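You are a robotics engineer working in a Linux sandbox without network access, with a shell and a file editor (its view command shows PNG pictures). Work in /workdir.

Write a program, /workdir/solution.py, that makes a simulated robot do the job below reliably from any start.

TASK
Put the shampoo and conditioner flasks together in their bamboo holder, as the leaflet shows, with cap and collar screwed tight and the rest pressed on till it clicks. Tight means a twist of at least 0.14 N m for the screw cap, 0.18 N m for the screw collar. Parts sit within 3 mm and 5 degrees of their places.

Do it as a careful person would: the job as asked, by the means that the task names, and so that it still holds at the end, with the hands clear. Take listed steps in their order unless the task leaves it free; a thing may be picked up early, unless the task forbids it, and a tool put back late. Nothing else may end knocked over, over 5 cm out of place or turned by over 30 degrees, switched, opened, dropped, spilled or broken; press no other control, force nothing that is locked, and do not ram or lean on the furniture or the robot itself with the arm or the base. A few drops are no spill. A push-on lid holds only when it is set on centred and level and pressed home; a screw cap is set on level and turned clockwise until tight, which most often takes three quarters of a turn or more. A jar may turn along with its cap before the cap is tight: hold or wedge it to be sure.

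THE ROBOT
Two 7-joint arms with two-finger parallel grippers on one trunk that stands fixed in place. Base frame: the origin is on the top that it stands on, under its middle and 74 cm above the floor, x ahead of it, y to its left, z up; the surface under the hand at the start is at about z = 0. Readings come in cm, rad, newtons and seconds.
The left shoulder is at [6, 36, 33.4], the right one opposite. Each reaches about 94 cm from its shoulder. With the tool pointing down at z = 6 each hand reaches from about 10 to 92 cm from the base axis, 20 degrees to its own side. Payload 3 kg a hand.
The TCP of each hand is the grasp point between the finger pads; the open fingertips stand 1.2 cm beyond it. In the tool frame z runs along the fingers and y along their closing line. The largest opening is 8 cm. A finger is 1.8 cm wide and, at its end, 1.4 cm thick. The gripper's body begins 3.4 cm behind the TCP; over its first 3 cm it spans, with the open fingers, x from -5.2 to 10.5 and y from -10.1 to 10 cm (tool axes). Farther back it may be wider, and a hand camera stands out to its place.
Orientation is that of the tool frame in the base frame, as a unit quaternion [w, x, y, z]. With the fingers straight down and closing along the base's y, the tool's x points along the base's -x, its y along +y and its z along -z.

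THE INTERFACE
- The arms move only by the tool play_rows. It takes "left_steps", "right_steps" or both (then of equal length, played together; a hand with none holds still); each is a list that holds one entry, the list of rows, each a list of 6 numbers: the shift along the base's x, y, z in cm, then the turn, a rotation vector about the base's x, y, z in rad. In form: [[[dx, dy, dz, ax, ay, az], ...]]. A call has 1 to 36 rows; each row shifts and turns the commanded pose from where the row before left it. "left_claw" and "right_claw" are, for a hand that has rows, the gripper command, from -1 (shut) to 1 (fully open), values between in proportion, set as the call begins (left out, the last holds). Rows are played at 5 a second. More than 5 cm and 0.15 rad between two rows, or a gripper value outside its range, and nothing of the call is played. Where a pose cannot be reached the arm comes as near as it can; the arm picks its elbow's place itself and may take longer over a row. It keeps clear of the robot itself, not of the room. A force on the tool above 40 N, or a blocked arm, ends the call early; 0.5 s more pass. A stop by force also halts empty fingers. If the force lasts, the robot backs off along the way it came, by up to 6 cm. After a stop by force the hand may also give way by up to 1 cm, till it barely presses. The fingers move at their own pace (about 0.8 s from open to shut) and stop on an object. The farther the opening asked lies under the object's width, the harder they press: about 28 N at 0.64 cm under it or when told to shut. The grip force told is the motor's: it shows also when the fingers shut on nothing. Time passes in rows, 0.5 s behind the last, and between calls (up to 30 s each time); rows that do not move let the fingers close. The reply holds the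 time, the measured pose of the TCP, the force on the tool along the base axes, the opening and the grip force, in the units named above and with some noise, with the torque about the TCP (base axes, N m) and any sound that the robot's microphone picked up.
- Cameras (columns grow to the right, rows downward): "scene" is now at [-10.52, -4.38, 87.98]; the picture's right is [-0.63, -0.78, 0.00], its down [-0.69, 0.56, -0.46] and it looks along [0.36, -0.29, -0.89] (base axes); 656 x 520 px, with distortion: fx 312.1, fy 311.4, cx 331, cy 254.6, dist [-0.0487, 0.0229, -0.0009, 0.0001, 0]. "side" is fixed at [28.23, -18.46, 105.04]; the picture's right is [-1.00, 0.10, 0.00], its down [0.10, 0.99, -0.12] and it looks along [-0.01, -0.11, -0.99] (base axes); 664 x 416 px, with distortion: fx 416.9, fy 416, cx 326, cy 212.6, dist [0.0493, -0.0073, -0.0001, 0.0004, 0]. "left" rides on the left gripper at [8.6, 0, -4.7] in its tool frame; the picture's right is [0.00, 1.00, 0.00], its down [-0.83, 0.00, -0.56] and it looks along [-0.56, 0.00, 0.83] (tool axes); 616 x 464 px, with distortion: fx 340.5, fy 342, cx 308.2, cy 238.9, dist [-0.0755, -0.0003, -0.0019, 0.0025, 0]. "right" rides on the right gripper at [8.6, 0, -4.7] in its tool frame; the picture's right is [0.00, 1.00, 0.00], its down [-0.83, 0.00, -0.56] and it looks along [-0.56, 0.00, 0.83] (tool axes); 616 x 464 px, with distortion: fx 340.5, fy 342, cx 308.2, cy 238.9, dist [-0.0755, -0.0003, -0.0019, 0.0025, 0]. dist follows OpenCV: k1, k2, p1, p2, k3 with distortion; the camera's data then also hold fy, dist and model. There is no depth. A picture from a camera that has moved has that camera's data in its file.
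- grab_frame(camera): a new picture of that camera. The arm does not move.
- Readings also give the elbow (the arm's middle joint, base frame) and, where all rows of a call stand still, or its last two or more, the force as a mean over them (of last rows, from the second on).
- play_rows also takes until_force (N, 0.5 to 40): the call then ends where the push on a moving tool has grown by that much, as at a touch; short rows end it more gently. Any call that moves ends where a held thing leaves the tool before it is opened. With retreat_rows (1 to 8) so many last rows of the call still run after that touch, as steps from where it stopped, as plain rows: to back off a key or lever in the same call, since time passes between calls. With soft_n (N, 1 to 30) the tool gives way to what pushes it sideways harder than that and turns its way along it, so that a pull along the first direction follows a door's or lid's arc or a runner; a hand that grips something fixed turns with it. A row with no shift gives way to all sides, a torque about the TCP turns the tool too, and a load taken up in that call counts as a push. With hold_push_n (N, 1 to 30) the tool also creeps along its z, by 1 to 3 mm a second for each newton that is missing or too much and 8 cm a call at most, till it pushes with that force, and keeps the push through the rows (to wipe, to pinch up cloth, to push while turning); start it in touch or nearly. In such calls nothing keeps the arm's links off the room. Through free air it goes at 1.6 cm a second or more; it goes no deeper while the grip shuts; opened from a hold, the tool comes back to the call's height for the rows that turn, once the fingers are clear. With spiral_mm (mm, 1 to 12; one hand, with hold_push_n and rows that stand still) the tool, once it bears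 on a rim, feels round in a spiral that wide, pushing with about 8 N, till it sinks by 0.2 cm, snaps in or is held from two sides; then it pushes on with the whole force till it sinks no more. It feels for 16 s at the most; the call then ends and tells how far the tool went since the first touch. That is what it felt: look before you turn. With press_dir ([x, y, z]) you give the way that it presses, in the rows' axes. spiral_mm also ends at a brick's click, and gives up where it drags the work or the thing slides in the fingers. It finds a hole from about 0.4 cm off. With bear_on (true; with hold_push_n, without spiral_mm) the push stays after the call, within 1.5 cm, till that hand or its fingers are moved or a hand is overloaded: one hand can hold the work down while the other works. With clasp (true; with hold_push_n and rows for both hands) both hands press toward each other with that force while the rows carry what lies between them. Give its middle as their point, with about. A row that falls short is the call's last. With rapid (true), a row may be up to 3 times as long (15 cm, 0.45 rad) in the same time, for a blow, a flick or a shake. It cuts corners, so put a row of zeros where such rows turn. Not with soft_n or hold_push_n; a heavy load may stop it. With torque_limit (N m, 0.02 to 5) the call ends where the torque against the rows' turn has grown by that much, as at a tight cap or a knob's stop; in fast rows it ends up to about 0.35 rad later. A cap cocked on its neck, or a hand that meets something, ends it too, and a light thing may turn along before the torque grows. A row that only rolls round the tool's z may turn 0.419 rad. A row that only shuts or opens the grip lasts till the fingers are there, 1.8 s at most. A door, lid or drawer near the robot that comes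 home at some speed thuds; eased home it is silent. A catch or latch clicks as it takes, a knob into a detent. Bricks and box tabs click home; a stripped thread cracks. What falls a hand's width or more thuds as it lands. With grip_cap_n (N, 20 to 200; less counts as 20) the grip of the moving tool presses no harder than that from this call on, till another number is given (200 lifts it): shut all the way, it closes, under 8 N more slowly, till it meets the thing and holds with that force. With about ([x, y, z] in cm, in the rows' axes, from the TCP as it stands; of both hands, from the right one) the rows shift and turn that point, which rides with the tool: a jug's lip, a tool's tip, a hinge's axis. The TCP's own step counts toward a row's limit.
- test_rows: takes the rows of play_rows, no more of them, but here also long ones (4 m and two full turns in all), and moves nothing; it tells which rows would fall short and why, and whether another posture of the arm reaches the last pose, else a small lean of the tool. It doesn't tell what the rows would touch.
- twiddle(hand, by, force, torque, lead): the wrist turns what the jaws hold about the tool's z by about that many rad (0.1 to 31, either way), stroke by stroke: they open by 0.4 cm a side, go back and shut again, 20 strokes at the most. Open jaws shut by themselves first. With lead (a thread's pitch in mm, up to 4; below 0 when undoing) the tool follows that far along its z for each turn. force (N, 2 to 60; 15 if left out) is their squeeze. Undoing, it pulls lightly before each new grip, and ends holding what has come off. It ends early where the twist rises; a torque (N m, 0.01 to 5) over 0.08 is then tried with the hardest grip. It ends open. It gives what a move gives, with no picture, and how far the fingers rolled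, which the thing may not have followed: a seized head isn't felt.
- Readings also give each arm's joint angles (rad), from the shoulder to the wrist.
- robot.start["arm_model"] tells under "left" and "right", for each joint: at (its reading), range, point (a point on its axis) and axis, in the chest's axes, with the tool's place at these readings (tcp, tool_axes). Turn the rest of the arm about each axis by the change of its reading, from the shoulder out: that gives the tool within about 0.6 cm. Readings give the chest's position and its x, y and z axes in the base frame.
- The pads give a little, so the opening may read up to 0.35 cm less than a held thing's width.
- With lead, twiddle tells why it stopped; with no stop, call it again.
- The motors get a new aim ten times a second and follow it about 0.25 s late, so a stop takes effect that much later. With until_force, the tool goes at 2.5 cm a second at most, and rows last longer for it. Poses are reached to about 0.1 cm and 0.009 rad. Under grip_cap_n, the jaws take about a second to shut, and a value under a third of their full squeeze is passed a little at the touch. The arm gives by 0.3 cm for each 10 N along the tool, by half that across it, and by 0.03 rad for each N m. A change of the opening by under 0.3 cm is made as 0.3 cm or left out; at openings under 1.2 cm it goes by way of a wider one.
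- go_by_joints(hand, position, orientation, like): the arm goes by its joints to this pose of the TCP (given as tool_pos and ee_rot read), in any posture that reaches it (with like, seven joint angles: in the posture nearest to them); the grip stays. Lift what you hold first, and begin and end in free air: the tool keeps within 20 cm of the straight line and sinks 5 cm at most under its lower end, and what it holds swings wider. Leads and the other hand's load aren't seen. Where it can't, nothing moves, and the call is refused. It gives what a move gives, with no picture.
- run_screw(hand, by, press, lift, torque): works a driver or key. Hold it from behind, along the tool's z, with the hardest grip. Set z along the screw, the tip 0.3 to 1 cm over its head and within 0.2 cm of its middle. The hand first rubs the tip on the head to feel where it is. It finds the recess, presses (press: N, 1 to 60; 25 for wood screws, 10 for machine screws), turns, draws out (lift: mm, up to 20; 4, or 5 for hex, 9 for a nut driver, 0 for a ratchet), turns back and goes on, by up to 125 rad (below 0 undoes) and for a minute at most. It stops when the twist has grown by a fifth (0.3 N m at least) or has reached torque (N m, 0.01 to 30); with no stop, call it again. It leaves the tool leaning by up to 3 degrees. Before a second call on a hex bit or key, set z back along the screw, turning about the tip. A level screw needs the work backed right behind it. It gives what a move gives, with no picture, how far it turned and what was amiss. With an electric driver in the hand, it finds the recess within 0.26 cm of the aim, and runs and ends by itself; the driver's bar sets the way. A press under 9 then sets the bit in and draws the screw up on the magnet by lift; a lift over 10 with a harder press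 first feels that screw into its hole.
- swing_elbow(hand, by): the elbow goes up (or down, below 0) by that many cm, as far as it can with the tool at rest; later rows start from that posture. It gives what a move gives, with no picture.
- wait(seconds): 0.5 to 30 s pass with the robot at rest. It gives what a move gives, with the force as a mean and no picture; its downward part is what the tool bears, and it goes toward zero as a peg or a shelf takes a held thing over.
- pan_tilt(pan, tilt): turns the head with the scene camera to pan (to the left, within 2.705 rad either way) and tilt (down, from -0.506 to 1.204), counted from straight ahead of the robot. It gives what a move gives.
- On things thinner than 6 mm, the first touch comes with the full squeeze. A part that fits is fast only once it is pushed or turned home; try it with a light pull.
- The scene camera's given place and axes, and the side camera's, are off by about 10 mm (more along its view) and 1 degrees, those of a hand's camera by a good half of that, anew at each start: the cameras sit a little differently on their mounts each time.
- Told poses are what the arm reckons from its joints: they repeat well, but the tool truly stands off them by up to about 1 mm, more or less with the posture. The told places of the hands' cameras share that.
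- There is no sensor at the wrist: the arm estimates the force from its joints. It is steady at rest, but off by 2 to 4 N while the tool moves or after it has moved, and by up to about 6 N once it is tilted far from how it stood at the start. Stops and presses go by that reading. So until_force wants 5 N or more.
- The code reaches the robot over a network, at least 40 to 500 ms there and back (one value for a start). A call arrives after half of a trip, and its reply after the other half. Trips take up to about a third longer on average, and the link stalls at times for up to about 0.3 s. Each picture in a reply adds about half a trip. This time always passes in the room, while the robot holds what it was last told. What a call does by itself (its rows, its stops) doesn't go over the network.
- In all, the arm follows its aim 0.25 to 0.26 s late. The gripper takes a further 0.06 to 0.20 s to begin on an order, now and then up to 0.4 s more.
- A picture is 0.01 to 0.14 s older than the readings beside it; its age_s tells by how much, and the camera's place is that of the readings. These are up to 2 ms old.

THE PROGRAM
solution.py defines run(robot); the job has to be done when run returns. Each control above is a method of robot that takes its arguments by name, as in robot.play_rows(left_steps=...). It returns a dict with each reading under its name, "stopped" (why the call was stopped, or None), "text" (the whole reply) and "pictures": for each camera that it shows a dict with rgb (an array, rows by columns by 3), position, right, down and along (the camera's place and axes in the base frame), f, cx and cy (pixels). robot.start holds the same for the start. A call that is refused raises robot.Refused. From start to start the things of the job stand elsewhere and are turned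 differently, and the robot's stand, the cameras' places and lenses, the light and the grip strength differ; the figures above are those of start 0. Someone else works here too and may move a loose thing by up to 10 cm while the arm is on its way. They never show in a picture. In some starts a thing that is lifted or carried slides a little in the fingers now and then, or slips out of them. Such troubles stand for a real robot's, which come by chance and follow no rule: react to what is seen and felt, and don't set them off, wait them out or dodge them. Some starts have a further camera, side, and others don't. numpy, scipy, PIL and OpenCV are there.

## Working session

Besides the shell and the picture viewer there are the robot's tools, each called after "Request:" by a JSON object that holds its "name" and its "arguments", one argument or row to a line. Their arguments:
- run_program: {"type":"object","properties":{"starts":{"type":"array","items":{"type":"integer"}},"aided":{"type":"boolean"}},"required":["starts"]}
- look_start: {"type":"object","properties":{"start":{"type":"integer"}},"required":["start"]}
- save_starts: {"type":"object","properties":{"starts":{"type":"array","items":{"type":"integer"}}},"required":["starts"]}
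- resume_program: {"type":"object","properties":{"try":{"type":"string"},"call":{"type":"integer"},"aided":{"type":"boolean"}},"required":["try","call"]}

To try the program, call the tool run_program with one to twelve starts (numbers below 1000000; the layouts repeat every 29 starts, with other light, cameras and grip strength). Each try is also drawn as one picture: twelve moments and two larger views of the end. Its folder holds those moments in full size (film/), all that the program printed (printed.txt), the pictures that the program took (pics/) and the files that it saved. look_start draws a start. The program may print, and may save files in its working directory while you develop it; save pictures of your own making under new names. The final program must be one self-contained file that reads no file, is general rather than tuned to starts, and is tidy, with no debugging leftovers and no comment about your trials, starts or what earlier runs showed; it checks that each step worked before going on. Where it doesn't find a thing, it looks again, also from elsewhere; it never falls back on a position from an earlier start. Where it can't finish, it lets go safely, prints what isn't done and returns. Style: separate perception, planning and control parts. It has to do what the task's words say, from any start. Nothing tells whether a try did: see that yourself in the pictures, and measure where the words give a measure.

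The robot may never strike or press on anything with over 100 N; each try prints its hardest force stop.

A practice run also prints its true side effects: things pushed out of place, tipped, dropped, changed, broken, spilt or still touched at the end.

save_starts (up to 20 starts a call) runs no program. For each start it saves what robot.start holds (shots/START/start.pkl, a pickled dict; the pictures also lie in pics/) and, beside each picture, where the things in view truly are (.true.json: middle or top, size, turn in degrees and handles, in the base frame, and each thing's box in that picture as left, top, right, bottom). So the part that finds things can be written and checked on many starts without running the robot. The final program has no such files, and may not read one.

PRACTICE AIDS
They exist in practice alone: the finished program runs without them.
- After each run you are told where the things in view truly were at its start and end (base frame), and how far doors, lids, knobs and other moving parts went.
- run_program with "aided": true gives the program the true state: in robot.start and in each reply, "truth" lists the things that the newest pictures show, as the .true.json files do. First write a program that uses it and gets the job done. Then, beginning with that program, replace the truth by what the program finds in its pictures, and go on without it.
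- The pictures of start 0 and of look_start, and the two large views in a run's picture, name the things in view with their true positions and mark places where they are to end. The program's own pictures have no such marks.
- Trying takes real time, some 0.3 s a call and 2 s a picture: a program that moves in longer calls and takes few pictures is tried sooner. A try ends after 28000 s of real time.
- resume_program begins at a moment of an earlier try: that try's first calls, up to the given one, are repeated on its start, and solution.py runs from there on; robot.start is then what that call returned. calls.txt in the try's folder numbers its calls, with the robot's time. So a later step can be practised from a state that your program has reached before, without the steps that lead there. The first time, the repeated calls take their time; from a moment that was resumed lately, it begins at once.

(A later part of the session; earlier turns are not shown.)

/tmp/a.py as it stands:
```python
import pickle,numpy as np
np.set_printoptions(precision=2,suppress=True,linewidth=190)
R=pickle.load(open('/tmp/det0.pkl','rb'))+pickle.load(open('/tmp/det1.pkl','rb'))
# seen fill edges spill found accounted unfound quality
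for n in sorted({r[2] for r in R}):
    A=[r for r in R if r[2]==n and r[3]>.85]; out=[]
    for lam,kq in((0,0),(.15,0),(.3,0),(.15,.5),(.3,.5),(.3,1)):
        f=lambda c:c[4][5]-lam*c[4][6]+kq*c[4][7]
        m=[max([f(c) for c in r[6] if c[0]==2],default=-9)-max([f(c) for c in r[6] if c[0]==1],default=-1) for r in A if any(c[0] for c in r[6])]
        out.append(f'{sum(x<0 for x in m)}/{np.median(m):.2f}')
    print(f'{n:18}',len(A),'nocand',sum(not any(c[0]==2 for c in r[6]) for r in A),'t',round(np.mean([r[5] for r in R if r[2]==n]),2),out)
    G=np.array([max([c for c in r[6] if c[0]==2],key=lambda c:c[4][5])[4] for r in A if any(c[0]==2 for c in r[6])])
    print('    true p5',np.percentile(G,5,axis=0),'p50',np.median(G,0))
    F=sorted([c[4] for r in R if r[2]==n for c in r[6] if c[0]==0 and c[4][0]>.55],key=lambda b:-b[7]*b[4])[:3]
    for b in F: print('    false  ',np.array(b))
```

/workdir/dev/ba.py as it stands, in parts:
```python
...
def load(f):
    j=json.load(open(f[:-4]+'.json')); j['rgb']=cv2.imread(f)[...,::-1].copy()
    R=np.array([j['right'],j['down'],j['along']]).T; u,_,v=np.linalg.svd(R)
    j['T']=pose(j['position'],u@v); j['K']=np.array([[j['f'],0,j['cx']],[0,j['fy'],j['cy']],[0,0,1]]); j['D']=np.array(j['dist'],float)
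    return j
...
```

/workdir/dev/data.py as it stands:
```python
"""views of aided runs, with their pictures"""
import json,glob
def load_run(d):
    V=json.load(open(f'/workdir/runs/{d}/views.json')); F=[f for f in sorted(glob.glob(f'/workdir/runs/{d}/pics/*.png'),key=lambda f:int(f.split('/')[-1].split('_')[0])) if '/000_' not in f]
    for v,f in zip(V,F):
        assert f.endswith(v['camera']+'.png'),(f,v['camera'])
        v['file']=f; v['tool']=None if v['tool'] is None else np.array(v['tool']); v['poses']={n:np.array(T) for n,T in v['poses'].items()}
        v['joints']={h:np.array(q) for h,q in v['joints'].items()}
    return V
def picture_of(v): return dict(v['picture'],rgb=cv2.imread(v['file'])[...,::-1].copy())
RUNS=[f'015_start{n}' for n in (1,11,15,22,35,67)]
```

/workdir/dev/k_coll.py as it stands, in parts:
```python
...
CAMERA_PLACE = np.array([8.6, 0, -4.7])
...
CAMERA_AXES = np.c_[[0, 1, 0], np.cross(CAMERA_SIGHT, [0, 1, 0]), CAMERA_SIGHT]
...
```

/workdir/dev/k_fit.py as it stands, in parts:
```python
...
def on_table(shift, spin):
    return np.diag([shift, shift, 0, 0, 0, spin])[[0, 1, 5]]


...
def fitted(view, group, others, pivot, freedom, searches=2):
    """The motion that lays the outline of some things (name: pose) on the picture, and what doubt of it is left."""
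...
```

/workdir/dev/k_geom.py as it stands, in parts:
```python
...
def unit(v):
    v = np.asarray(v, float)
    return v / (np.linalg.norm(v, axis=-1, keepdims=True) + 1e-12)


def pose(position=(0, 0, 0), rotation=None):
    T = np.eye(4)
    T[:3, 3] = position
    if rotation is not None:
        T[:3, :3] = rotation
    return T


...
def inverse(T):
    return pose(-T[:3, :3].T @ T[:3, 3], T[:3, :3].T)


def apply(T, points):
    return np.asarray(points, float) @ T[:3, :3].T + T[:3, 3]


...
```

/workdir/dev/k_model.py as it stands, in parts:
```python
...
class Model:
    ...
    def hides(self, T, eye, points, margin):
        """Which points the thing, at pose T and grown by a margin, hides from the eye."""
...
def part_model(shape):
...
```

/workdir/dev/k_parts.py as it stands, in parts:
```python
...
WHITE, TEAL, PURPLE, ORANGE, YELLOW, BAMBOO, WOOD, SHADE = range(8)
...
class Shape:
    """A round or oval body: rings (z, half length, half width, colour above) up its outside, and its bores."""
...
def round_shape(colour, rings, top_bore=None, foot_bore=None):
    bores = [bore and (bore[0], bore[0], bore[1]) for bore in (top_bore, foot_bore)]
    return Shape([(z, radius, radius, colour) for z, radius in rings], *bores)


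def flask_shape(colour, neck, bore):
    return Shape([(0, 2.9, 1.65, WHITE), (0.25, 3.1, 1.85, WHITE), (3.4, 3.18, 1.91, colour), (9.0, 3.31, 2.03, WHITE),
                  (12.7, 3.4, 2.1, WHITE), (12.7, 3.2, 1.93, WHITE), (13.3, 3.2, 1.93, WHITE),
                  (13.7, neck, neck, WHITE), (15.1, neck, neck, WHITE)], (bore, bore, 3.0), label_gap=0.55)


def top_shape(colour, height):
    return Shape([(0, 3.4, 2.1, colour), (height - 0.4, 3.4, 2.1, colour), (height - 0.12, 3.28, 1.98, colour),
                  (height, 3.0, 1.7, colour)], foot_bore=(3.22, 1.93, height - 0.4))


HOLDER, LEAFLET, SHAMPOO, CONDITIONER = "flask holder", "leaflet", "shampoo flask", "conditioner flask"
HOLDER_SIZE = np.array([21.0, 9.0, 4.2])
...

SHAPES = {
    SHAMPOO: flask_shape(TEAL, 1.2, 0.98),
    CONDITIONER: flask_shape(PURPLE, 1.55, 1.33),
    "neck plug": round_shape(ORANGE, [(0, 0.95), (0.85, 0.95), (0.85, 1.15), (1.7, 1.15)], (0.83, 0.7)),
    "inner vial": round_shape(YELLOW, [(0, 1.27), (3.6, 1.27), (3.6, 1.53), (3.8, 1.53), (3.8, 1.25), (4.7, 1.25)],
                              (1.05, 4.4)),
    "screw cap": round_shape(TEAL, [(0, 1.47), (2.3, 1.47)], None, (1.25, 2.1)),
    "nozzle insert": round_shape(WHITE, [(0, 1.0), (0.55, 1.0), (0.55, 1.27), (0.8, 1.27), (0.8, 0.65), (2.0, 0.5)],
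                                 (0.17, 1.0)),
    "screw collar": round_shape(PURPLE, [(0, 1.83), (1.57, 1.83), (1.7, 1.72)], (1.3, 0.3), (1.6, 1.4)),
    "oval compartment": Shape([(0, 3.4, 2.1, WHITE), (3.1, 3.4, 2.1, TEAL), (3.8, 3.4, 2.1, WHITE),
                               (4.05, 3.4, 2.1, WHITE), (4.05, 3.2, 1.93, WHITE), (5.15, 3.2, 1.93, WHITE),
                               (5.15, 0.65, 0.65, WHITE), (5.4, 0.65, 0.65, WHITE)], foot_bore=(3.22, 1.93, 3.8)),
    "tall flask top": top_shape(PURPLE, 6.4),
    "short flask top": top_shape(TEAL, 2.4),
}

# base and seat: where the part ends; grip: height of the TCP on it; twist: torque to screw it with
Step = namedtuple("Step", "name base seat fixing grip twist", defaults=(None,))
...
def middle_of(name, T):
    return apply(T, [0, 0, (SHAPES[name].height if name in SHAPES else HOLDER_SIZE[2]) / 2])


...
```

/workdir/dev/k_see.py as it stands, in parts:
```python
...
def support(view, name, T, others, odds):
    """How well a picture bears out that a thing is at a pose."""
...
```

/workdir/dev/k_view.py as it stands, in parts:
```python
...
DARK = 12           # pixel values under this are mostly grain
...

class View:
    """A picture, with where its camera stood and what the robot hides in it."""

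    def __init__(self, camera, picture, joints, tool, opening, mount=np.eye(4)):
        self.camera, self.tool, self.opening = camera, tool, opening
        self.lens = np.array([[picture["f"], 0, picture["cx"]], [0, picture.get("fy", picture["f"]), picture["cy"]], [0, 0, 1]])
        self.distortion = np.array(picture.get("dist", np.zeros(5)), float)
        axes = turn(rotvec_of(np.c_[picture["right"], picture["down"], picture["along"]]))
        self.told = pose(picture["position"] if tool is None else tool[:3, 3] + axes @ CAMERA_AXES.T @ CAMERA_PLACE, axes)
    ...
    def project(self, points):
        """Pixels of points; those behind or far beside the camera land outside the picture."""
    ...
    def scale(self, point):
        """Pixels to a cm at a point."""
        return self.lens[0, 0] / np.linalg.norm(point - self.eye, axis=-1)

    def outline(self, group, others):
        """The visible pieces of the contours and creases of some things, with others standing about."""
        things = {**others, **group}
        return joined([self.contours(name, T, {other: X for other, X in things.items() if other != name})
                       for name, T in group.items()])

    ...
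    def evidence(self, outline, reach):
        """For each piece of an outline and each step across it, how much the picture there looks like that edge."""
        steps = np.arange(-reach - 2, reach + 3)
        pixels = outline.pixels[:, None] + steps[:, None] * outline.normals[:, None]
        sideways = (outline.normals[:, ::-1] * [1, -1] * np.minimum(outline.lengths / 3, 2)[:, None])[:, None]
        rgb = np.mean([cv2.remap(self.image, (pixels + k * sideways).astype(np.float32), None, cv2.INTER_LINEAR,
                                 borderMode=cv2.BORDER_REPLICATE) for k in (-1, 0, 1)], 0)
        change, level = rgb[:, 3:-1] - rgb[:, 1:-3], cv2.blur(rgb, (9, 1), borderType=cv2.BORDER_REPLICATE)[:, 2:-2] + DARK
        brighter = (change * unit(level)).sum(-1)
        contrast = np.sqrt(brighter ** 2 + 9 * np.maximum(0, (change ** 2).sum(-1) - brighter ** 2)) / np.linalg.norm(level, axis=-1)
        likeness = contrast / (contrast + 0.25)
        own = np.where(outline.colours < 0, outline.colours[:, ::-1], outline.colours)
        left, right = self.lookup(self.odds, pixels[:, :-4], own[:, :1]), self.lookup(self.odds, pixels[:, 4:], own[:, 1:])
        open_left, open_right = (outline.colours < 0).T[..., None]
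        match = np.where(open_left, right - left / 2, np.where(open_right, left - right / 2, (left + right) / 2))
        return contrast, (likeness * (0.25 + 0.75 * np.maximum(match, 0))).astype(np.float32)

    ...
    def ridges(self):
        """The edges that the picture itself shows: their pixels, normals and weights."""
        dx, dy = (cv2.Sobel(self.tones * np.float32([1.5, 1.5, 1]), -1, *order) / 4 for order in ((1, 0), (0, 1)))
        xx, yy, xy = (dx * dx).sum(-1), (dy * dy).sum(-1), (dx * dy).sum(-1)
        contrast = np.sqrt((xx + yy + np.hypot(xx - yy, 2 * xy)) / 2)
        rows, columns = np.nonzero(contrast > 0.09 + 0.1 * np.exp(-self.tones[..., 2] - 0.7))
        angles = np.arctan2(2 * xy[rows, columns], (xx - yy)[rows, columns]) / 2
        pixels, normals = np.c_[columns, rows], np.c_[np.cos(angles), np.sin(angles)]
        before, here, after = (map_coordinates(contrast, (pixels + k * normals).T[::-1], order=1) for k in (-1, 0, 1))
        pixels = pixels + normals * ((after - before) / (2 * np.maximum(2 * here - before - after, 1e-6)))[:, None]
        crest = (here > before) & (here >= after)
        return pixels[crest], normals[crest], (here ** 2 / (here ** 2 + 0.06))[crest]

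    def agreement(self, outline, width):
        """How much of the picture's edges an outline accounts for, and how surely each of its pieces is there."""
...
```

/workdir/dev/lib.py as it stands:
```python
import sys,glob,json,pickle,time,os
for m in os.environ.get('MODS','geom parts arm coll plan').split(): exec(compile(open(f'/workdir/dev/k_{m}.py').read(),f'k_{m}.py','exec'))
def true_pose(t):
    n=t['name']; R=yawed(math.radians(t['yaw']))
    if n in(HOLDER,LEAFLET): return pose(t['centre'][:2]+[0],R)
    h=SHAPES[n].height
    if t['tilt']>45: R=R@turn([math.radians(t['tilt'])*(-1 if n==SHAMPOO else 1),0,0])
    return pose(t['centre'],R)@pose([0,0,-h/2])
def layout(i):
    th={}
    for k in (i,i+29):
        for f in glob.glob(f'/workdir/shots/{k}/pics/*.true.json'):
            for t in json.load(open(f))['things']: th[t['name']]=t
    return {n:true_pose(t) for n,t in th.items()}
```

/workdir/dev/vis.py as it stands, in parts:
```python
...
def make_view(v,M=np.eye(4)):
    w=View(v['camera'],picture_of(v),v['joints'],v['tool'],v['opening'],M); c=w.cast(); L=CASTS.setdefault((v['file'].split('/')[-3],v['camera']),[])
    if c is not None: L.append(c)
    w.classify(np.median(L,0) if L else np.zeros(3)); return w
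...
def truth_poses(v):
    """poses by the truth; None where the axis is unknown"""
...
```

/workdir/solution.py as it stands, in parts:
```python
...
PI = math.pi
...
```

View /tmp/m1.png

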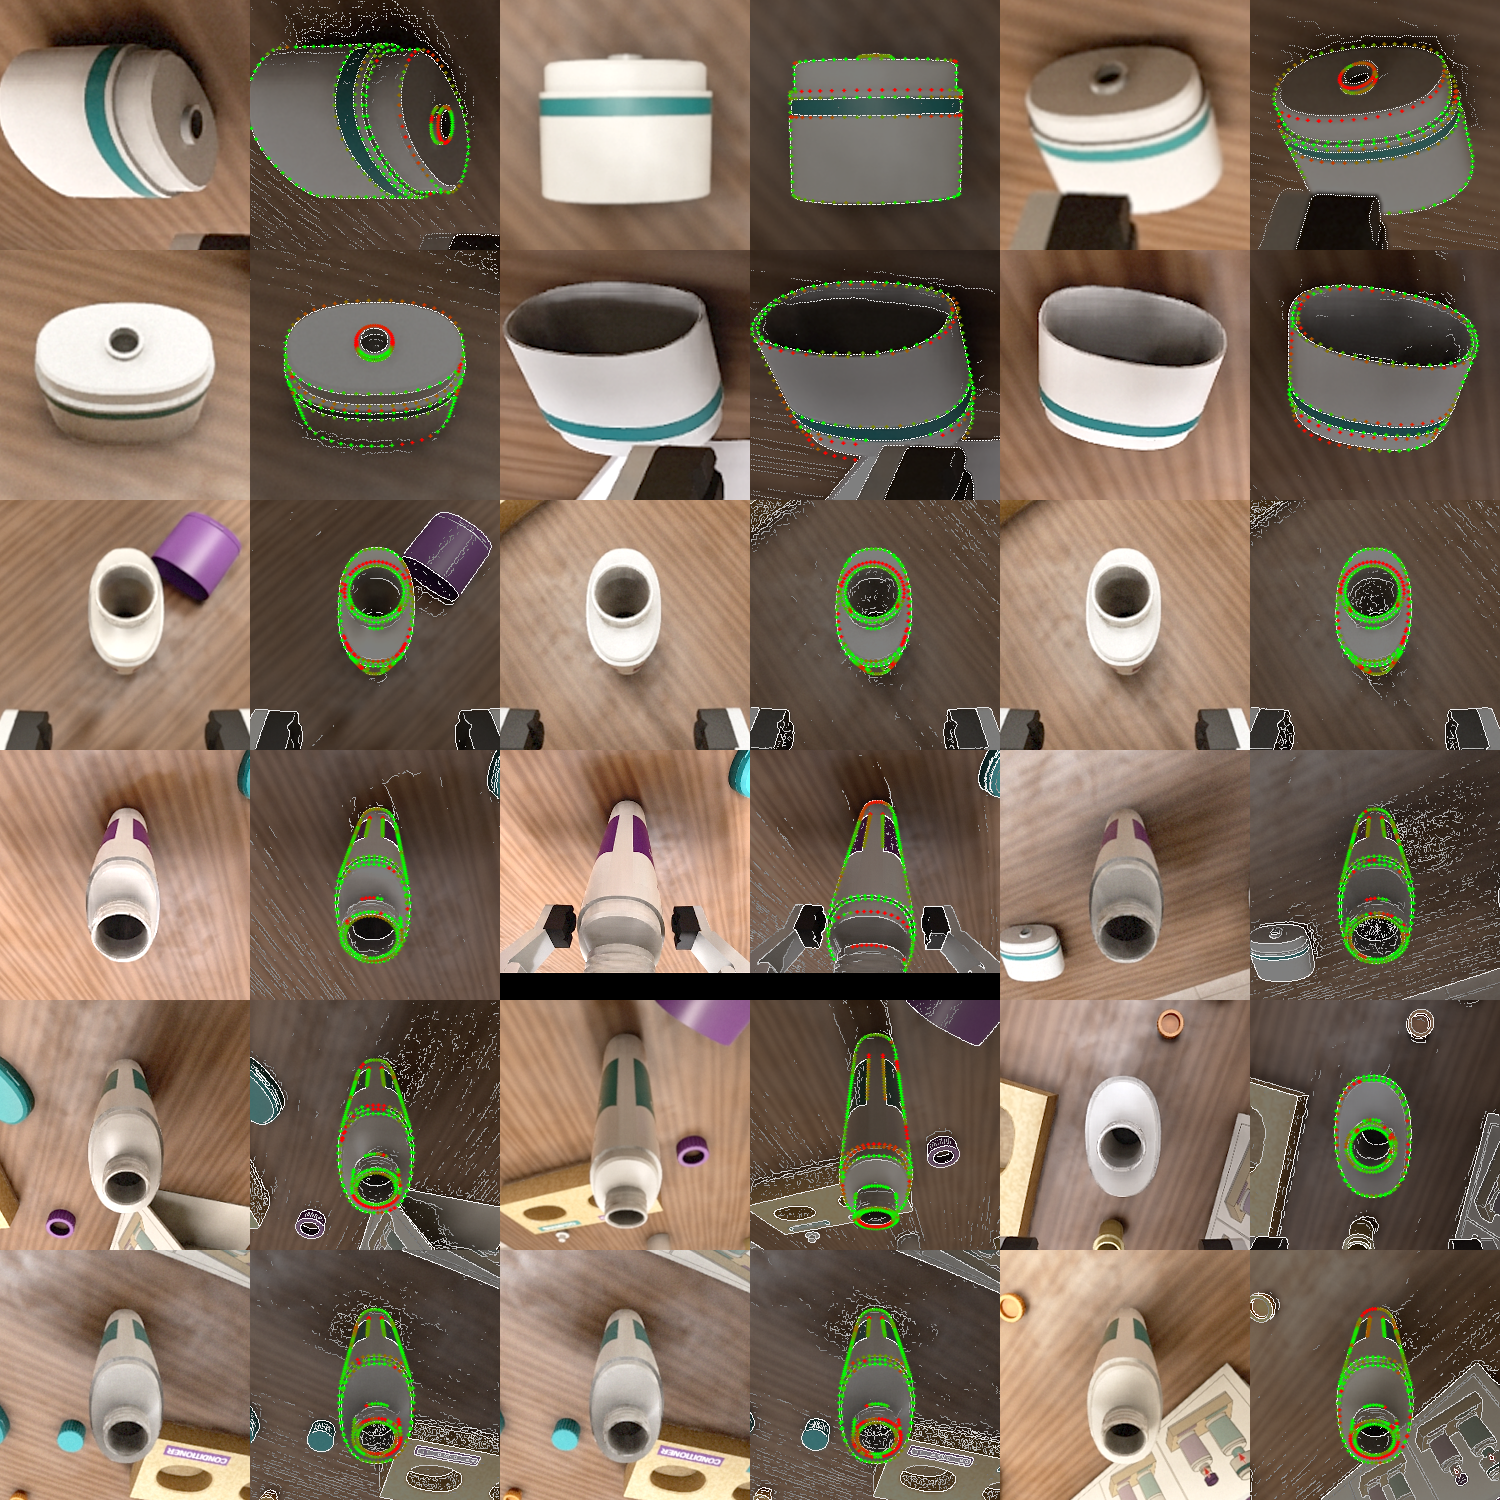

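```bash
cd /workdir && cat > dev/t_shape.py <<'EOF'
exec(open('/workdir/dev/vis.py').read())
MO=pickle.load(open('/tmp/mounts.pkl','rb'))
def top(c): return lambda a,b,h,cz,cr,sz,wall: Shape([(0,a,b,c),(h-sz-.04,a,b,SHADE),(h-sz+.04,a,b,c),(h-cz,a,b,c),(h,a-cr,b-cr,c)],foot_bore=(a-wall,b-wall,h-.4))
def flask(c): return lambda fa,fb,fz,l0,l1,ta,tb,sz,ins,z2,z3,neck,bore,h,gap: Shape([(0,fa-fz*.8,fb-fz*.8,WHITE),(fz,fa,fb,WHITE),(l0,fa+(ta-fa)*l0/sz,fb+(tb-fb)*l0/sz,c),(l1,fa+(ta-fa)*l1/sz,fb+(tb-fb)*l1/sz,WHITE),(sz,ta,tb,WHITE),(sz,ta-ins,tb-ins,WHITE),(z2,ta-ins,tb-ins,WHITE),(z3,neck,neck,WHITE),(h,neck,neck,WHITE)],(bore,bore,3.),label_gap=gap)
B={'tall flask top':(top(PURPLE),[3.4,2.1,6.4,.3,.3,.95,.16]),'short flask top':(top(TEAL),[3.4,2.1,2.4,.3,.3,.95,.16]),
'oval compartment':(lambda a,b,b0,b1,sz,ins,tz,cz,sr,h,sb,wall: Shape([(0,a,b,WHITE),(b0,a,b,TEAL),(b1,a,b,WHITE),(sz,a,b,WHITE),(sz,a-ins,b-ins,WHITE),(tz-cz,a-ins,b-ins,WHITE),(tz,a-ins-cz,b-ins-cz,WHITE),(tz,sr,sr,WHITE),(h,sr,sr,WHITE)],(sb,sb,1.),(a-wall,b-wall,3.8)),[3.4,2.1,3.1,3.8,4.05,.18,5.15,.12,.6,5.4,.42,.16]),
SHAMPOO:(flask(TEAL),[3.1,1.85,.25,3.4,9,3.4,2.1,12.7,.18,13.3,13.7,1.2,.98,15.1,.55]),CONDITIONER:(flask(PURPLE),[3.1,1.85,.25,3.4,9,3.4,2.1,12.7,.18,13.3,13.7,1.55,1.33,15.1,.55]),
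'neck plug':(lambda r0,z,r1,h,br,bd: round_shape(ORANGE,[(0,r0),(z,r0),(z,r1),(h,r1)],(br,bd)),[.95,.85,1.15,1.7,.83,.7]),
'inner vial':(lambda r0,z0,r1,z1,r2,h,br: round_shape(YELLOW,[(0,r0),(z0,r0),(z0,r1),(z1,r1),(z1,r2),(h,r2)],(br,4.4)),[1.27,3.6,1.53,3.8,1.25,4.7,1.05]),
'screw cap':(lambda r,h: round_shape(TEAL,[(0,r),(h,r)],None,(1.25,2.1)),[1.47,2.3]),
'nozzle insert':(lambda r0,z0,r1,z1,r2,r3,h,br: round_shape(WHITE,[(0,r0),(z0,r0),(z0,r1),(z1,r1),(z1,r2),(h,r3)],(br,1.)),[1.,.55,1.27,.8,.65,.5,2.,.17]),
'screw collar':(lambda r,h,br,bd: round_shape(PURPLE,[(0,r),(h,r)],(br,bd),(1.6,h-bd+.01)),[1.83,1.7,1.3,.2])}
for n in sys.argv[1:]:
    got=[]
    for d in RUNS:
        for i,v in enumerate(load_run(d)):
            P=truth_poses(v)
            if n in P and n!=v['held'] and (n not in v['bases'] or (n in(SHAMPOO,CONDITIONER) and len(v['bases'])<4)) and (d,v['camera']) in MO:
                m=apply(inverse(v['tool']@pose(CAMERA_PLACE,CAMERA_AXES)),middle_of(n,P[n]))
                if m[2]<30 and abs(m[0]/m[2])<.7 and abs(m[1]/m[2])<.45: got.append((d,v))
    W=[]
    for d,v in got[::max(1,len(got)//22)]:
        w=make_view(v,MO[d,v['camera']]); P=truth_poses(v); T=P.pop(n); P.pop(LEAFLET,0)
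        P={k:X for k,X in P.items() if MODELS[k].hides(X,w.eye,apply(T,MODELS[n].patches.points),.1).any()}
        if support(w,n,T,P,w.odds).seen<.6: continue
        q=w.project(apply(T,MODELS[n].patches.points)); r=w.ridges; k=((r[0]>q.min(0)-12)&(r[0]<q.max(0)+12)).all(1); w.ridges=tuple(a[k] for a in r); w.tones=None
        W.append([w,T,P,T])
    build,x=B[n]; x=np.array(x,float); x0=x.copy()
    def use(x): SHAPES[n]=build(*x); MODELS[n]=part_model(SHAPES[n])
    def score(x):
        use(x); s=0
        for w,T,P,_ in W:
            sc=w.scale(middle_of(n,T)); o=w.outline({n:T},P); a,f=w.agreement(o,.7+.012*sc); s+=(a-.1*o.lengths@(1-f))/sc
        return s/len(W)/(2*PI*MODELS[n].radius)-.002*(((x-x0)/.1)**2).sum()
    for rnd,st in enumerate((.08,.04,.03,.015)):
        use(x)
        for e in W: e[1]=fitted(e[0],{n:e[3]},e[2],middle_of(n,e[3]),on_table(.12,.02))[0]@e[3]
        best=score(x)
        if rnd==0: first=best
        for j in range(len(x)):
            for sg in(1,-1):
                moved=False
                while True:
                    y=x.copy(); y[j]+=sg*st
                    s=score(y) if y[j]>0.01 else -9
                    if s<=best: break
                    x,best,moved=y,s,True
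                if moved: break
    print(n,len(W),round(first,3),round(best,3),'\n  ',x0,'\n  ',x,flush=True)
EOF
time (python3 dev/t_shape.py 'tall flask top' 'short flask top' 'shampoo flask' 'neck plug' 'screw cap' 'nozzle insert' > /tmp/s1.txt 2>&1 & python3 dev/t_shape.py 'oval compartment' 'conditioner flask' 'inner vial' 'screw collar' > /tmp/s2.txt 2>&1; wait); cat /tmp/s1.txt /tmp/s2.txt
```

```text
tall flask top 34 0.726 0.842 
   [3.4  2.1  6.4  0.3  0.3  0.95 0.16] 
   [3.37  2.06  6.44  0.255 0.41  0.99  0.185]
short flask top 26 0.707 1.149 
   [3.4  2.1  2.4  0.3  0.3  0.95 0.16] 
   [3.255 2.005 2.445 0.33  0.3   1.115 0.16 ]
shampoo flask 27 0.491 0.586 
   [ 3.1   1.85  0.25  3.4   9.    3.4   2.1  12.7   0.18 13.3  13.7   1.2   0.98 15.1   0.55] 
   [ 3.14   1.93   0.25   3.4    9.     3.385  2.1   12.765  0.18  13.315 13.66   1.2    0.965 14.99   0.55 ]
neck plug 30 1.088 1.113 
   [0.95 0.85 1.15 1.7  0.83 0.7 ] 
   [0.87  0.865 1.135 1.685 0.815 0.7  ]
screw cap 24 0.681 0.746 
   [1.47 2.3 ] 
   [1.43 2.3 ]
nozzle insert 40 0.867 0.996 
   [1.   0.55 1.27 0.8  0.65 0.5  2.   0.17] 
   [1.015 0.51  1.285 0.8   0.625 0.615 1.83  0.185]
oval compartment 26 0.951 1.165 
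   [3.4  2.1  3.1  3.8  4.05 0.18 5.15 0.12 0.6  5.4  0.42 0.16] 
   [3.415 2.1   3.18  3.76  4.05  0.195 5.165 0.17  0.705 5.425 0.485 0.105]
conditioner flask 40 0.504 0.594 
   [ 3.1   1.85  0.25  3.4   9.    3.4   2.1  12.7   0.18 13.3  13.7   1.55  1.33 15.1   0.55] 
   [ 3.125  1.915  0.25   3.4    9.     3.385  2.1   12.78   0.195 13.325 13.675  1.55   1.33  15.02   0.55 ]
inner vial 26 1.067 1.125 
   [1.27 3.6  1.53 3.8  1.25 4.7  1.05] 
   [1.27  3.585 1.545 3.8   1.28  4.63  1.025]
screw collar 21 1.06 1.265 
   [1.83 1.7  1.3  0.2 ] 
   [1.79  1.715 1.235 0.2  ]
real	1m13.580s
user	2m16.938s
sys	0m1.578s
```

```bash
cd /workdir && python3 - <<'EOF'
p='dev/k_view.py'; s=open(p).read()
s=s.replace('''        dx, dy = (cv2.Sobel(self.tones * np.float32([1.5, 1.5, 1]), -1, *order) / 4 for order in ((1, 0), (0, 1)))
''','''        level = cv2.blur(self.image, (7, 7)) + DARK
        dx, dy = (relative_change(cv2.Sobel(self.image, -1, *order) / 4, level) for order in ((1, 0), (0, 1)))
''')
s=s.replace("contrast > 0.09 + 0.1 * np.exp(-self.tones[..., 2] - 0.7))","contrast > 0.08 + 3 / level.mean(-1))")
s=s.replace('''        brighter = (change * unit(level)).sum(-1)
        contrast = np.sqrt(brighter ** 2 + 9 * np.maximum(0, (change ** 2).sum(-1) - brighter ** 2)) / np.linalg.norm(level, axis=-1)
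''','''        contrast = np.linalg.norm(relative_change(change, level), axis=-1)
''')
s=s.replace('''class View:''','''def relative_change(change, level):
    """A change of colour against the colour there, with hue counting more than brightness."""
    brighter = (change * unit(level)).sum(-1, keepdims=True) * unit(level)
    return (3 * change - 2 * brighter) / np.linalg.norm(level, axis=-1, keepdims=True)


class View:''')
open(p,'w').write(s)
p='dev/t_shape.py'; s=open(p).read()
s=s.replace("lambda a,b,h,cz,cr,sz,wall: Shape([(0,a,b,c),","lambda a,b,h,cz,cr,sz,wall,a0,b0: Shape([(0,a0,b0,c),").replace("foot_bore=(a-wall,b-wall,h-.4)","foot_bore=(a0-wall,b0-wall,h-.4)")
s=s.replace("[3.4,2.1,6.4,.3,.3,.95,.16]","[3.38,2.08,6.43,.27,.38,.99,.16,3.4,2.1]").replace("[3.4,2.1,2.4,.3,.3,.95,.16]","[3.3,2.03,2.43,.3,.3,1.05,.16,3.33,2.06]")
s=s.replace("lambda r0,z0,r1,z1,r2,r3,h,br: round_shape(WHITE,[(0,r0),(z0,r0),(z0,r1),(z1,r1),(z1,r2),(h,r3)],(br,1.)),[1.,.55,1.27,.8,.65,.5,2.,.17]","lambda r0,z0,r1,z1,r2,z2,r3,h,br: round_shape(WHITE,[(0,r0),(z0,r0),(z0,r1),(z1,r1),(z1,r2),(z2,r2),(h,r3)],(br,1.)),[1.,.53,1.27,.8,.62,1.75,.42,2.,.17]")
s=s.replace("[3.4,2.1,3.1,3.8,4.05,.18,5.15,.12,.6,5.4,.42,.16]","[3.4,2.1,3.17,3.76,4.05,.19,5.15,.16,.7,5.4,.48,.11]").replace("[3.1,1.85,.25,3.4,9,3.4,2.1,12.7,.18,13.3,13.7,","[3.13,1.92,.25,3.4,9,3.4,2.1,12.75,.18,13.3,13.7,").replace(",15.1,.55",",15.03,.55").replace("[1.83,1.7,1.3,.2]","[1.82,1.7,1.25,.2]")
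open(p,'w').write(s)
EOF
time (python3 dev/t_shape.py 'tall flask top' 'short flask top' 'shampoo flask' 'neck plug' 'screw cap' 'nozzle insert' > /tmp/s1.txt 2>&1 & python3 dev/t_shape.py 'oval compartment' 'conditioner flask' 'inner vial' 'screw collar' > /tmp/s2.txt 2>&1; wait); cat /tmp/s1.txt /tmp/s2.txt | awk 'NR%3!=2'
```

```text
tall flask top 34 0.716 0.721 
   [3.395 2.065 6.43  0.27  0.405 0.99  0.19  3.37  2.1  ]
short flask top 26 1.044 1.088 
   [3.29  1.99  2.445 0.3   0.3   1.1   0.16  3.29  2.03 ]
shampoo flask 27 0.563 0.589 
   [ 3.145  1.935  0.265  3.4    9.025  3.385  2.1   12.735  0.18  13.285 13.645  1.2    0.98  14.965  0.55 ]
neck plug 30 1.026 1.021 
   [0.855 0.76  1.135 1.7   0.83  0.7  ]
screw cap 24 0.795 0.836 
   [1.47 2.26]
nozzle insert 40 0.92 0.996 
   [1.015 0.66  1.27  0.8   0.62  1.82  0.42  1.91  0.185]
oval compartment 26 1.114 1.157 
   [3.4   2.1   3.17  3.8   4.05  0.205 5.165 0.17  0.715 5.43  0.505 0.07 ]
conditioner flask 40 0.585 0.61 
   [ 3.13   1.92   0.25   3.4    9.015  3.4    2.1   12.775  0.195 13.315 13.66   1.535  1.33  14.99   0.55 ]
inner vial 26 1.003 1.047 
   [1.285 3.57  1.545 3.77  1.265 4.645 1.05 ]
screw collar 21 1.2 1.277 
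   [1.805 1.7   1.275 0.2  ]
real	1m26.323s
user	2m36.236s
sys	0m1.395s
```

```bash
cd /workdir && python3 - <<'EOF'
p='dev/k_parts.py'; s=open(p).read()
a=s.index("def flask_shape"); b=s.index("HOLDER, LEAFLET, SHAMPOO")
s=s[:a]+'''def flask_shape(colour, neck, bore):
    return Shape([(0, 2.93, 1.72, WHITE), (0.25, 3.13, 1.92, WHITE), (3.4, 3.2, 1.97, colour), (9.0, 3.32, 2.05, WHITE),
                  (12.75, 3.4, 2.1, WHITE), (12.75, 3.21, 1.91, WHITE), (13.3, 3.21, 1.91, WHITE),
                  (13.65, neck, neck, WHITE), (15.02, neck, neck, WHITE)], (bore, bore, 3.0), label_gap=0.55)


def top_shape(colour, a, b, height, seam, chamfer):
    return Shape([(0, a, b, colour), (seam - 0.04, a, b, SHADE), (seam + 0.04, a, b, colour), (height - 0.29, a, b, colour),
                  (height, a - chamfer, b - chamfer, colour)], foot_bore=(a - 0.16, b - 0.16, height - 0.4))


'''+s[b:]
a=s.index("SHAPES = {"); b=s.index("# base and seat:")
s=s[:a]+'''SHAPES = {
    SHAMPOO: flask_shape(TEAL, 1.2, 0.98),
    CONDITIONER: flask_shape(PURPLE, 1.54, 1.33),
    "neck plug": round_shape(ORANGE, [(0, 0.9), (0.8, 0.9), (0.8, 1.14), (1.7, 1.14)], (0.83, 0.7)),
    "inner vial": round_shape(YELLOW, [(0, 1.28), (3.58, 1.28), (3.58, 1.54), (3.78, 1.54), (3.78, 1.27), (4.66, 1.27)],
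                              (1.05, 4.4)),
    "screw cap": round_shape(TEAL, [(0, 1.47), (2.27, 1.47)], None, (1.25, 2.1)),
    "nozzle insert": round_shape(WHITE, [(0, 1.0), (0.62, 1.0), (0.62, 1.27), (0.8, 1.27), (0.8, 0.62), (1.8, 0.62),
                                         (1.94, 0.42)], (0.18, 1.0)),
    "screw collar": round_shape(PURPLE, [(0, 1.81), (1.7, 1.81)], (1.28, 0.2), (1.6, 1.51)),
    "oval compartment": Shape([(0, 3.4, 2.1, WHITE), (3.17, 3.4, 2.1, TEAL), (3.8, 3.4, 2.1, WHITE), (4.05, 3.4, 2.1, WHITE),
                               (4.05, 3.2, 1.9, WHITE), (5.0, 3.2, 1.9, WHITE), (5.16, 3.03, 1.73, WHITE),
                               (5.16, 0.71, 0.71, WHITE), (5.42, 0.71, 0.71, WHITE)], (0.5, 0.5, 1.0), (3.3, 2.0, 3.8)),
    "tall flask top": top_shape(PURPLE, 3.39, 2.08, 6.43, 5.44, 0.39),
    "short flask top": top_shape(TEAL, 3.3, 2.02, 2.43, 1.34, 0.3),
}

'''+s[b:]
open(p,'w').write(s)
EOF
python3 dev/t_crop.py 'short flask top' 'screw collar' && time (python3 dev/t_det2.py 0 & python3 dev/t_det2.py 1; wait); python3 /tmp/a.py | grep -v false
```

```text
conditioner flask  19 nocand 7 t 0.33 ['1/0.33', '1/0.38', '1/0.42', '1/0.53', '1/0.56', '1/0.67']
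    true p5 [0.85 0.75 0.38 0.01 0.54 0.57 0.28 0.55] p50 [0.97 0.85 0.49 0.05 0.7  0.72 0.46 0.77]
flask holder       25 nocand 0 t 0.28 ['0/0.60', '0/0.72', '0/0.85', '0/0.88', '0/1.02', '0/1.16']
    true p5 [1.   0.63 0.37 0.   0.41 0.91 0.53 0.57] p50 [1.   0.75 0.46 0.   0.68 1.29 0.81 0.72]
inner vial         61 nocand 2 t 0.28 ['2/0.57', '2/0.61', '2/0.65', '2/0.64', '2/0.69', '2/0.73']
    true p5 [0.87 0.77 0.38 0.   0.62 0.52 0.28 0.67] p50 [1.   0.88 0.44 0.01 0.79 1.05 0.43 0.83]
neck plug          39 nocand 0 t 0.26 ['2/0.47', '3/0.55', '3/0.63', '3/0.52', '3/0.60', '3/0.59']
    true p5 [0.85 0.75 0.51 0.   0.48 0.6  0.13 0.69] p50 [1.   0.94 0.56 0.04 0.75 1.12 0.42 0.9 ]
nozzle insert      52 nocand 0 t 0.84 ['0/0.33', '0/0.40', '0/0.45', '0/0.39', '0/0.45', '0/0.45']
    true p5 [0.97 0.9  0.46 0.   0.66 0.85 0.57 0.78] p50 [1.   0.99 0.61 0.03 0.74 1.01 0.71 0.95]
oval compartment   38 nocand 2 t 0.68 ['1/0.87', '1/0.98', '1/1.11', '1/1.24', '1/1.36', '1/1.62']
    true p5 [0.85 0.81 0.44 0.   0.4  0.87 0.32 0.75] p50 [1.   0.92 0.53 0.02 0.76 1.27 0.7  0.9 ]
screw cap          33 nocand 0 t 0.17 ['28/-0.00', '1/0.08', '0/0.17', '1/0.07', '0/0.17', '0/0.17']
    true p5 [0.91 0.95 0.63 0.   0.68 0.67 0.09 0.95] p50 [1.   0.99 0.73 0.   0.9  0.9  0.18 0.99]
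screw collar       32 nocand 6 t 0.31 ['1/0.53', '1/0.63', '1/0.73', '1/0.63', '0/0.73', '0/0.72']
    true p5 [0.84 0.94 0.56 0.   0.52 0.96 0.19 0.94] p50 [0.88 0.97 0.64 0.   0.83 1.53 0.34 0.97]
shampoo flask      19 nocand 2 t 0.32 ['1/0.33', '1/0.38', '1/0.43', '1/0.58', '1/0.61', '1/0.80']
    true p5 [0.88 0.56 0.34 0.01 0.62 0.37 0.25 0.48] p50 [0.98 0.84 0.47 0.03 0.76 0.59 0.39 0.79]
short flask top    53 nocand 0 t 0.27 ['2/0.24', '1/0.33', '1/0.40', '0/0.33', '0/0.42', '0/0.43']
    true p5 [0.93 0.94 0.6  0.   0.59 0.71 0.37 0.91] p50 [0.99 0.98 0.72 0.   0.9  1.22 0.63 0.97]
tall flask top     45 nocand 2 t 0.44 ['2/0.22', '2/0.29', '2/0.34', '1/0.31', '1/0.35', '1/0.38']
    true p5 [0.88 0.96 0.52 0.   0.54 0.6  0.36 0.89] p50 [0.99 0.99 0.62 0.01 0.75 0.83 0.63 0.98]
real	3m33.261s
user	6m50.738s
sys	0m0.502s
```

View /tmp/m1.png

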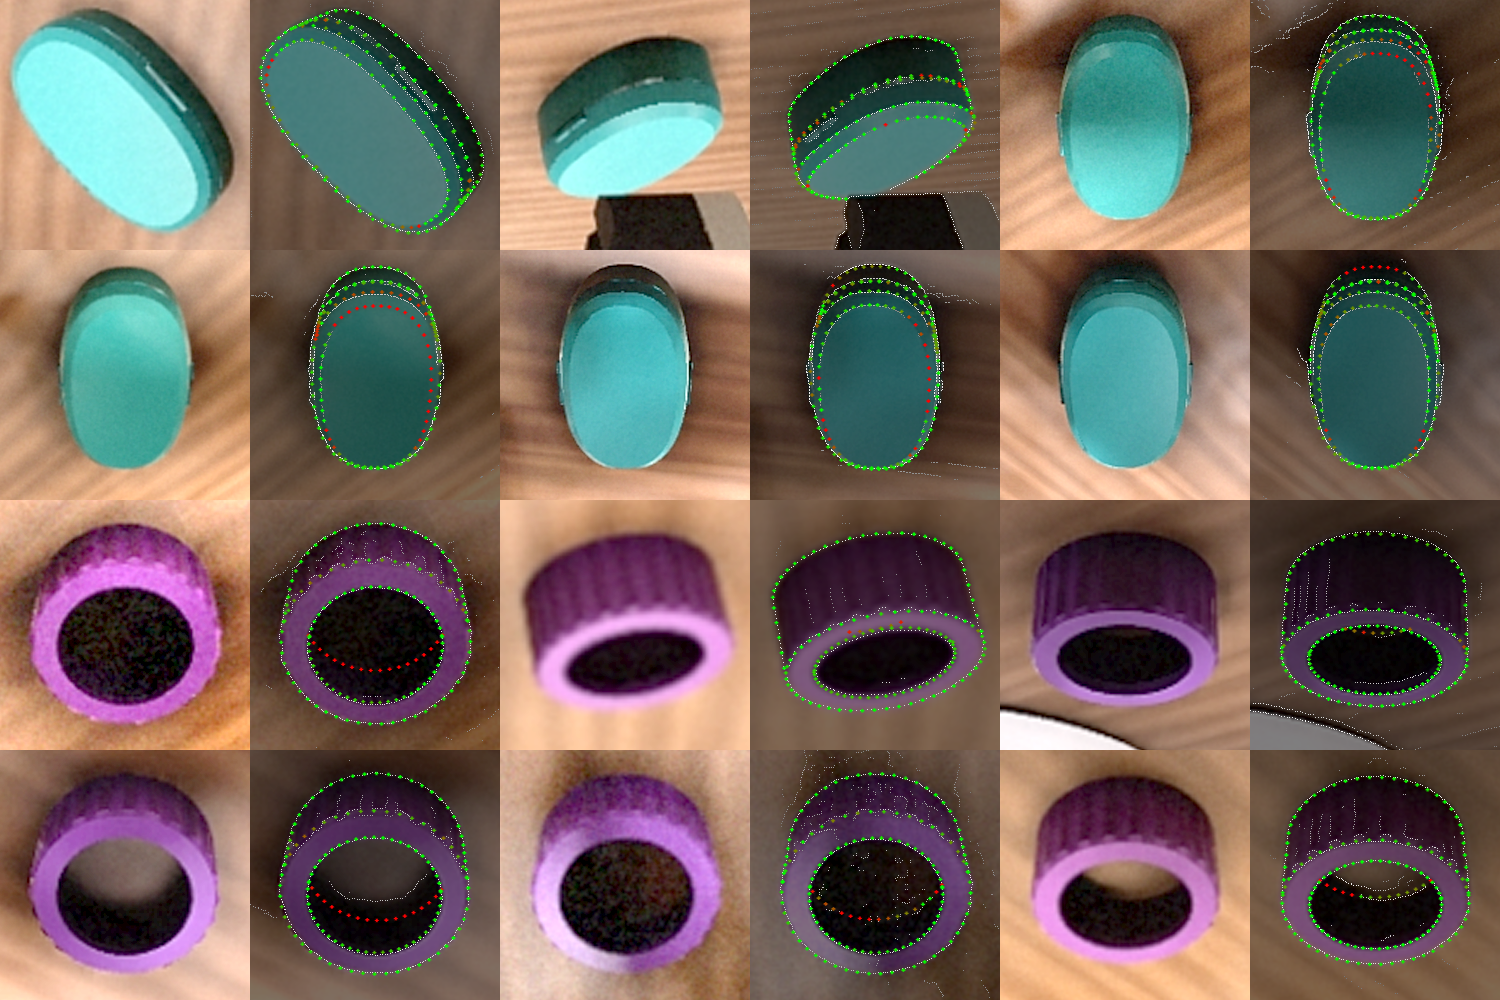

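```bash
cd /workdir && cat > /tmp/c.py <<'EOF'
import pickle,numpy as np
np.set_printoptions(precision=2,suppress=True,linewidth=190)
R=pickle.load(open('/tmp/det0.pkl','rb'))+pickle.load(open('/tmp/det1.pkl','rb'))
f=lambda c:c[4][5]-.3*c[4][6]+c[4][7]
for r in R:
    if r[3]>.85:
        C=[c for c in r[6] if c[4][0]>.55]; b=max(C,key=f,default=None)
        if b is None or b[0]!=2: print('MISS',r[0][4:],r[1],r[2],'scale',round(r[4]),'sub',r[7],'z',round(r[8]),len(r[6]),b and (b[0],np.array(b[4])))
for n in sorted({r[2] for r in R}):
    B=[(max([c for c in r[6] if c[4][0]>.55],key=f,default=None),r) for r in R if r[2]==n]
    T=[f(b) for b,r in B if b and b[0]==2 and r[3]>.85]; F=sorted([(round(f(b),2),round(b[4][0],2),r[0][9:],r[1]) for b,r in B if b and b[0]==0],reverse=True)[:4]
    print(f'{n:18}',np.percentile(T,[0,5,20,50]),' '.join(f'{a}/{s}@{d}:{i}' for a,s,d,i in F))
EOF
python3 /tmp/c.py
```

```text
MISS start1 7 shampoo flask scale 28 sub True z 12 10 (1, array([0.85, 0.4 , 0.27, 0.02, 0.47, 0.25, 0.53, 0.28]))
MISS start1 10 tall flask top scale 8 sub False z 32 25 (1, array([0.93, 0.86, 0.41, 0.  , 0.45, 0.43, 1.6 , 0.78]))
MISS start1 14 conditioner flask scale 16 sub True z 18 0 None
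MISS start1 23 inner vial scale 36 sub True z 4 8 (1, array([0.98, 0.7 , 0.17, 0.19, 0.18, 0.07, 1.07, 0.33]))
MISS start1 48 tall flask top scale 10 sub False z 26 11 (0, array([1.  , 0.16, 0.2 , 0.04, 0.27, 0.43, 0.86, 0.09]))
MISS start15 10 shampoo flask scale 16 sub True z 21 0 None
MISS start35 14 conditioner flask scale 16 sub True z 21 0 None
MISS start35 51 oval compartment scale 21 sub True z 11 43 (1, array([0.97, 0.34, 0.21, 0.  , 0.4 , 0.44, 1.36, 0.21]))
MISS start11 21 conditioner flask scale 16 sub True z 18 0 None
MISS start11 22 conditioner flask scale 22 sub True z 12 0 None
MISS start11 24 conditioner flask scale 16 sub True z 18 0 None
MISS start11 25 conditioner flask scale 22 sub True z 12 0 None
MISS start22 3 neck plug scale 10 sub False z 21 24 (1, array([0.63, 0.88, 0.51, 0.2 , 0.52, 0.56, 0.83, 0.74]))
MISS start22 4 neck plug scale 8 sub False z 27 12 (1, array([1.  , 0.85, 0.55, 0.05, 0.64, 0.84, 1.05, 0.82]))
MISS start22 14 conditioner flask scale 27 sub True z 12 5 (1, array([0.78, 0.3 , 0.16, 0.06, 0.34, 0.12, 0.46, 0.15]))
MISS start22 20 inner vial scale 18 sub False z 16 0 None
MISS start22 23 oval compartment scale 9 sub False z 28 0 None
MISS start22 25 inner vial scale 30 sub True z 5 6 (1, array([0.98, 0.63, 0.4 , 0.01, 0.63, 0.55, 0.78, 0.57]))
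MISS start22 53 screw collar scale 9 sub False z 26 24 (0, array([0.64, 0.54, 0.34, 0.07, 0.36, 0.66, 0.96, 0.42]))
MISS start22 54 screw collar scale 8 sub False z 28 24 None
MISS start22 55 screw collar scale 8 sub False z 28 18 (0, array([0.69, 0.95, 0.64, 0.03, 0.79, 1.09, 0.57, 0.93]))
MISS start22 58 screw collar scale 5 sub False z 23 21 (0, array([1.  , 0.98, 0.62, 0.03, 0.6 , 0.8 , 0.81, 0.96]))
MISS start22 60 screw collar scale 12 sub False z 20 19 (0, array([0.79, 0.93, 0.53, 0.01, 0.57, 1.  , 1.02, 0.92]))
MISS start22 71 screw collar scale 13 sub False z 17 24 (0, array([0.57, 0.86, 0.5 , 0.01, 0.69, 1.31, 0.61, 0.86]))
MISS start67 4 neck plug scale 10 sub False z 27 12 (1, array([1.  , 0.76, 0.58, 0.  , 0.59, 0.69, 0.74, 0.76]))
conditioner flask  [0.95 0.98 1.21 1.39] 0.48/0.64@35:2 0.3/0.58@15:3 0.3/0.55@1:3 0.29/0.68@22:3
flask holder       [1.01 1.09 1.53 1.75] 0.35/0.57@22:18 -0.21/0.66@11:36 -0.27/0.64@1:48 -0.35/0.71@22:12
inner vial         [0.9  1.34 1.58 1.77] 0.44/1.0@11:18 0.37/0.63@11:16 0.2/0.67@22:28
neck plug          [1.06 1.26 1.58 1.94] 0.38/0.98@11:18 0.06/0.6@11:4 -0.18/0.72@35:12
nozzle insert      [1.08 1.4  1.63 1.75] 0.95/0.68@15:43 0.63/0.78@15:45 0.61/1.0@15:2 0.58/0.8@22:12
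oval compartment   [1.27 1.35 1.55 1.96] 0.5/0.88@1:4 0.33/1.0@11:24 0.28/0.76@11:2 0.26/0.64@22:63
screw cap          [1.45 1.55 1.67 1.84] 0.86/0.64@35:13 0.78/0.6@11:40 0.65/0.61@22:16 0.52/0.97@11:3
screw collar       [1.52 1.55 1.92 2.41] 1.99/0.57@22:71 1.85/0.69@22:55 1.64/0.8@22:56 1.64/0.74@22:64
shampoo flask      [0.68 0.69 1.07 1.28] 0.4/0.63@35:4 0.23/0.63@11:12 0.16/0.59@35:2 0.15/0.59@22:4
short flask top    [1.2  1.47 1.63 2.01] 0.96/0.77@11:3 0.8/0.66@11:40 0.79/0.56@11:20 0.58/0.79@11:16
tall flask top     [1.13 1.26 1.45 1.6 ] 1.2/0.59@15:5 1.16/0.6@35:2 0.4/0.76@11:4 0.26/1.0@1:48
```

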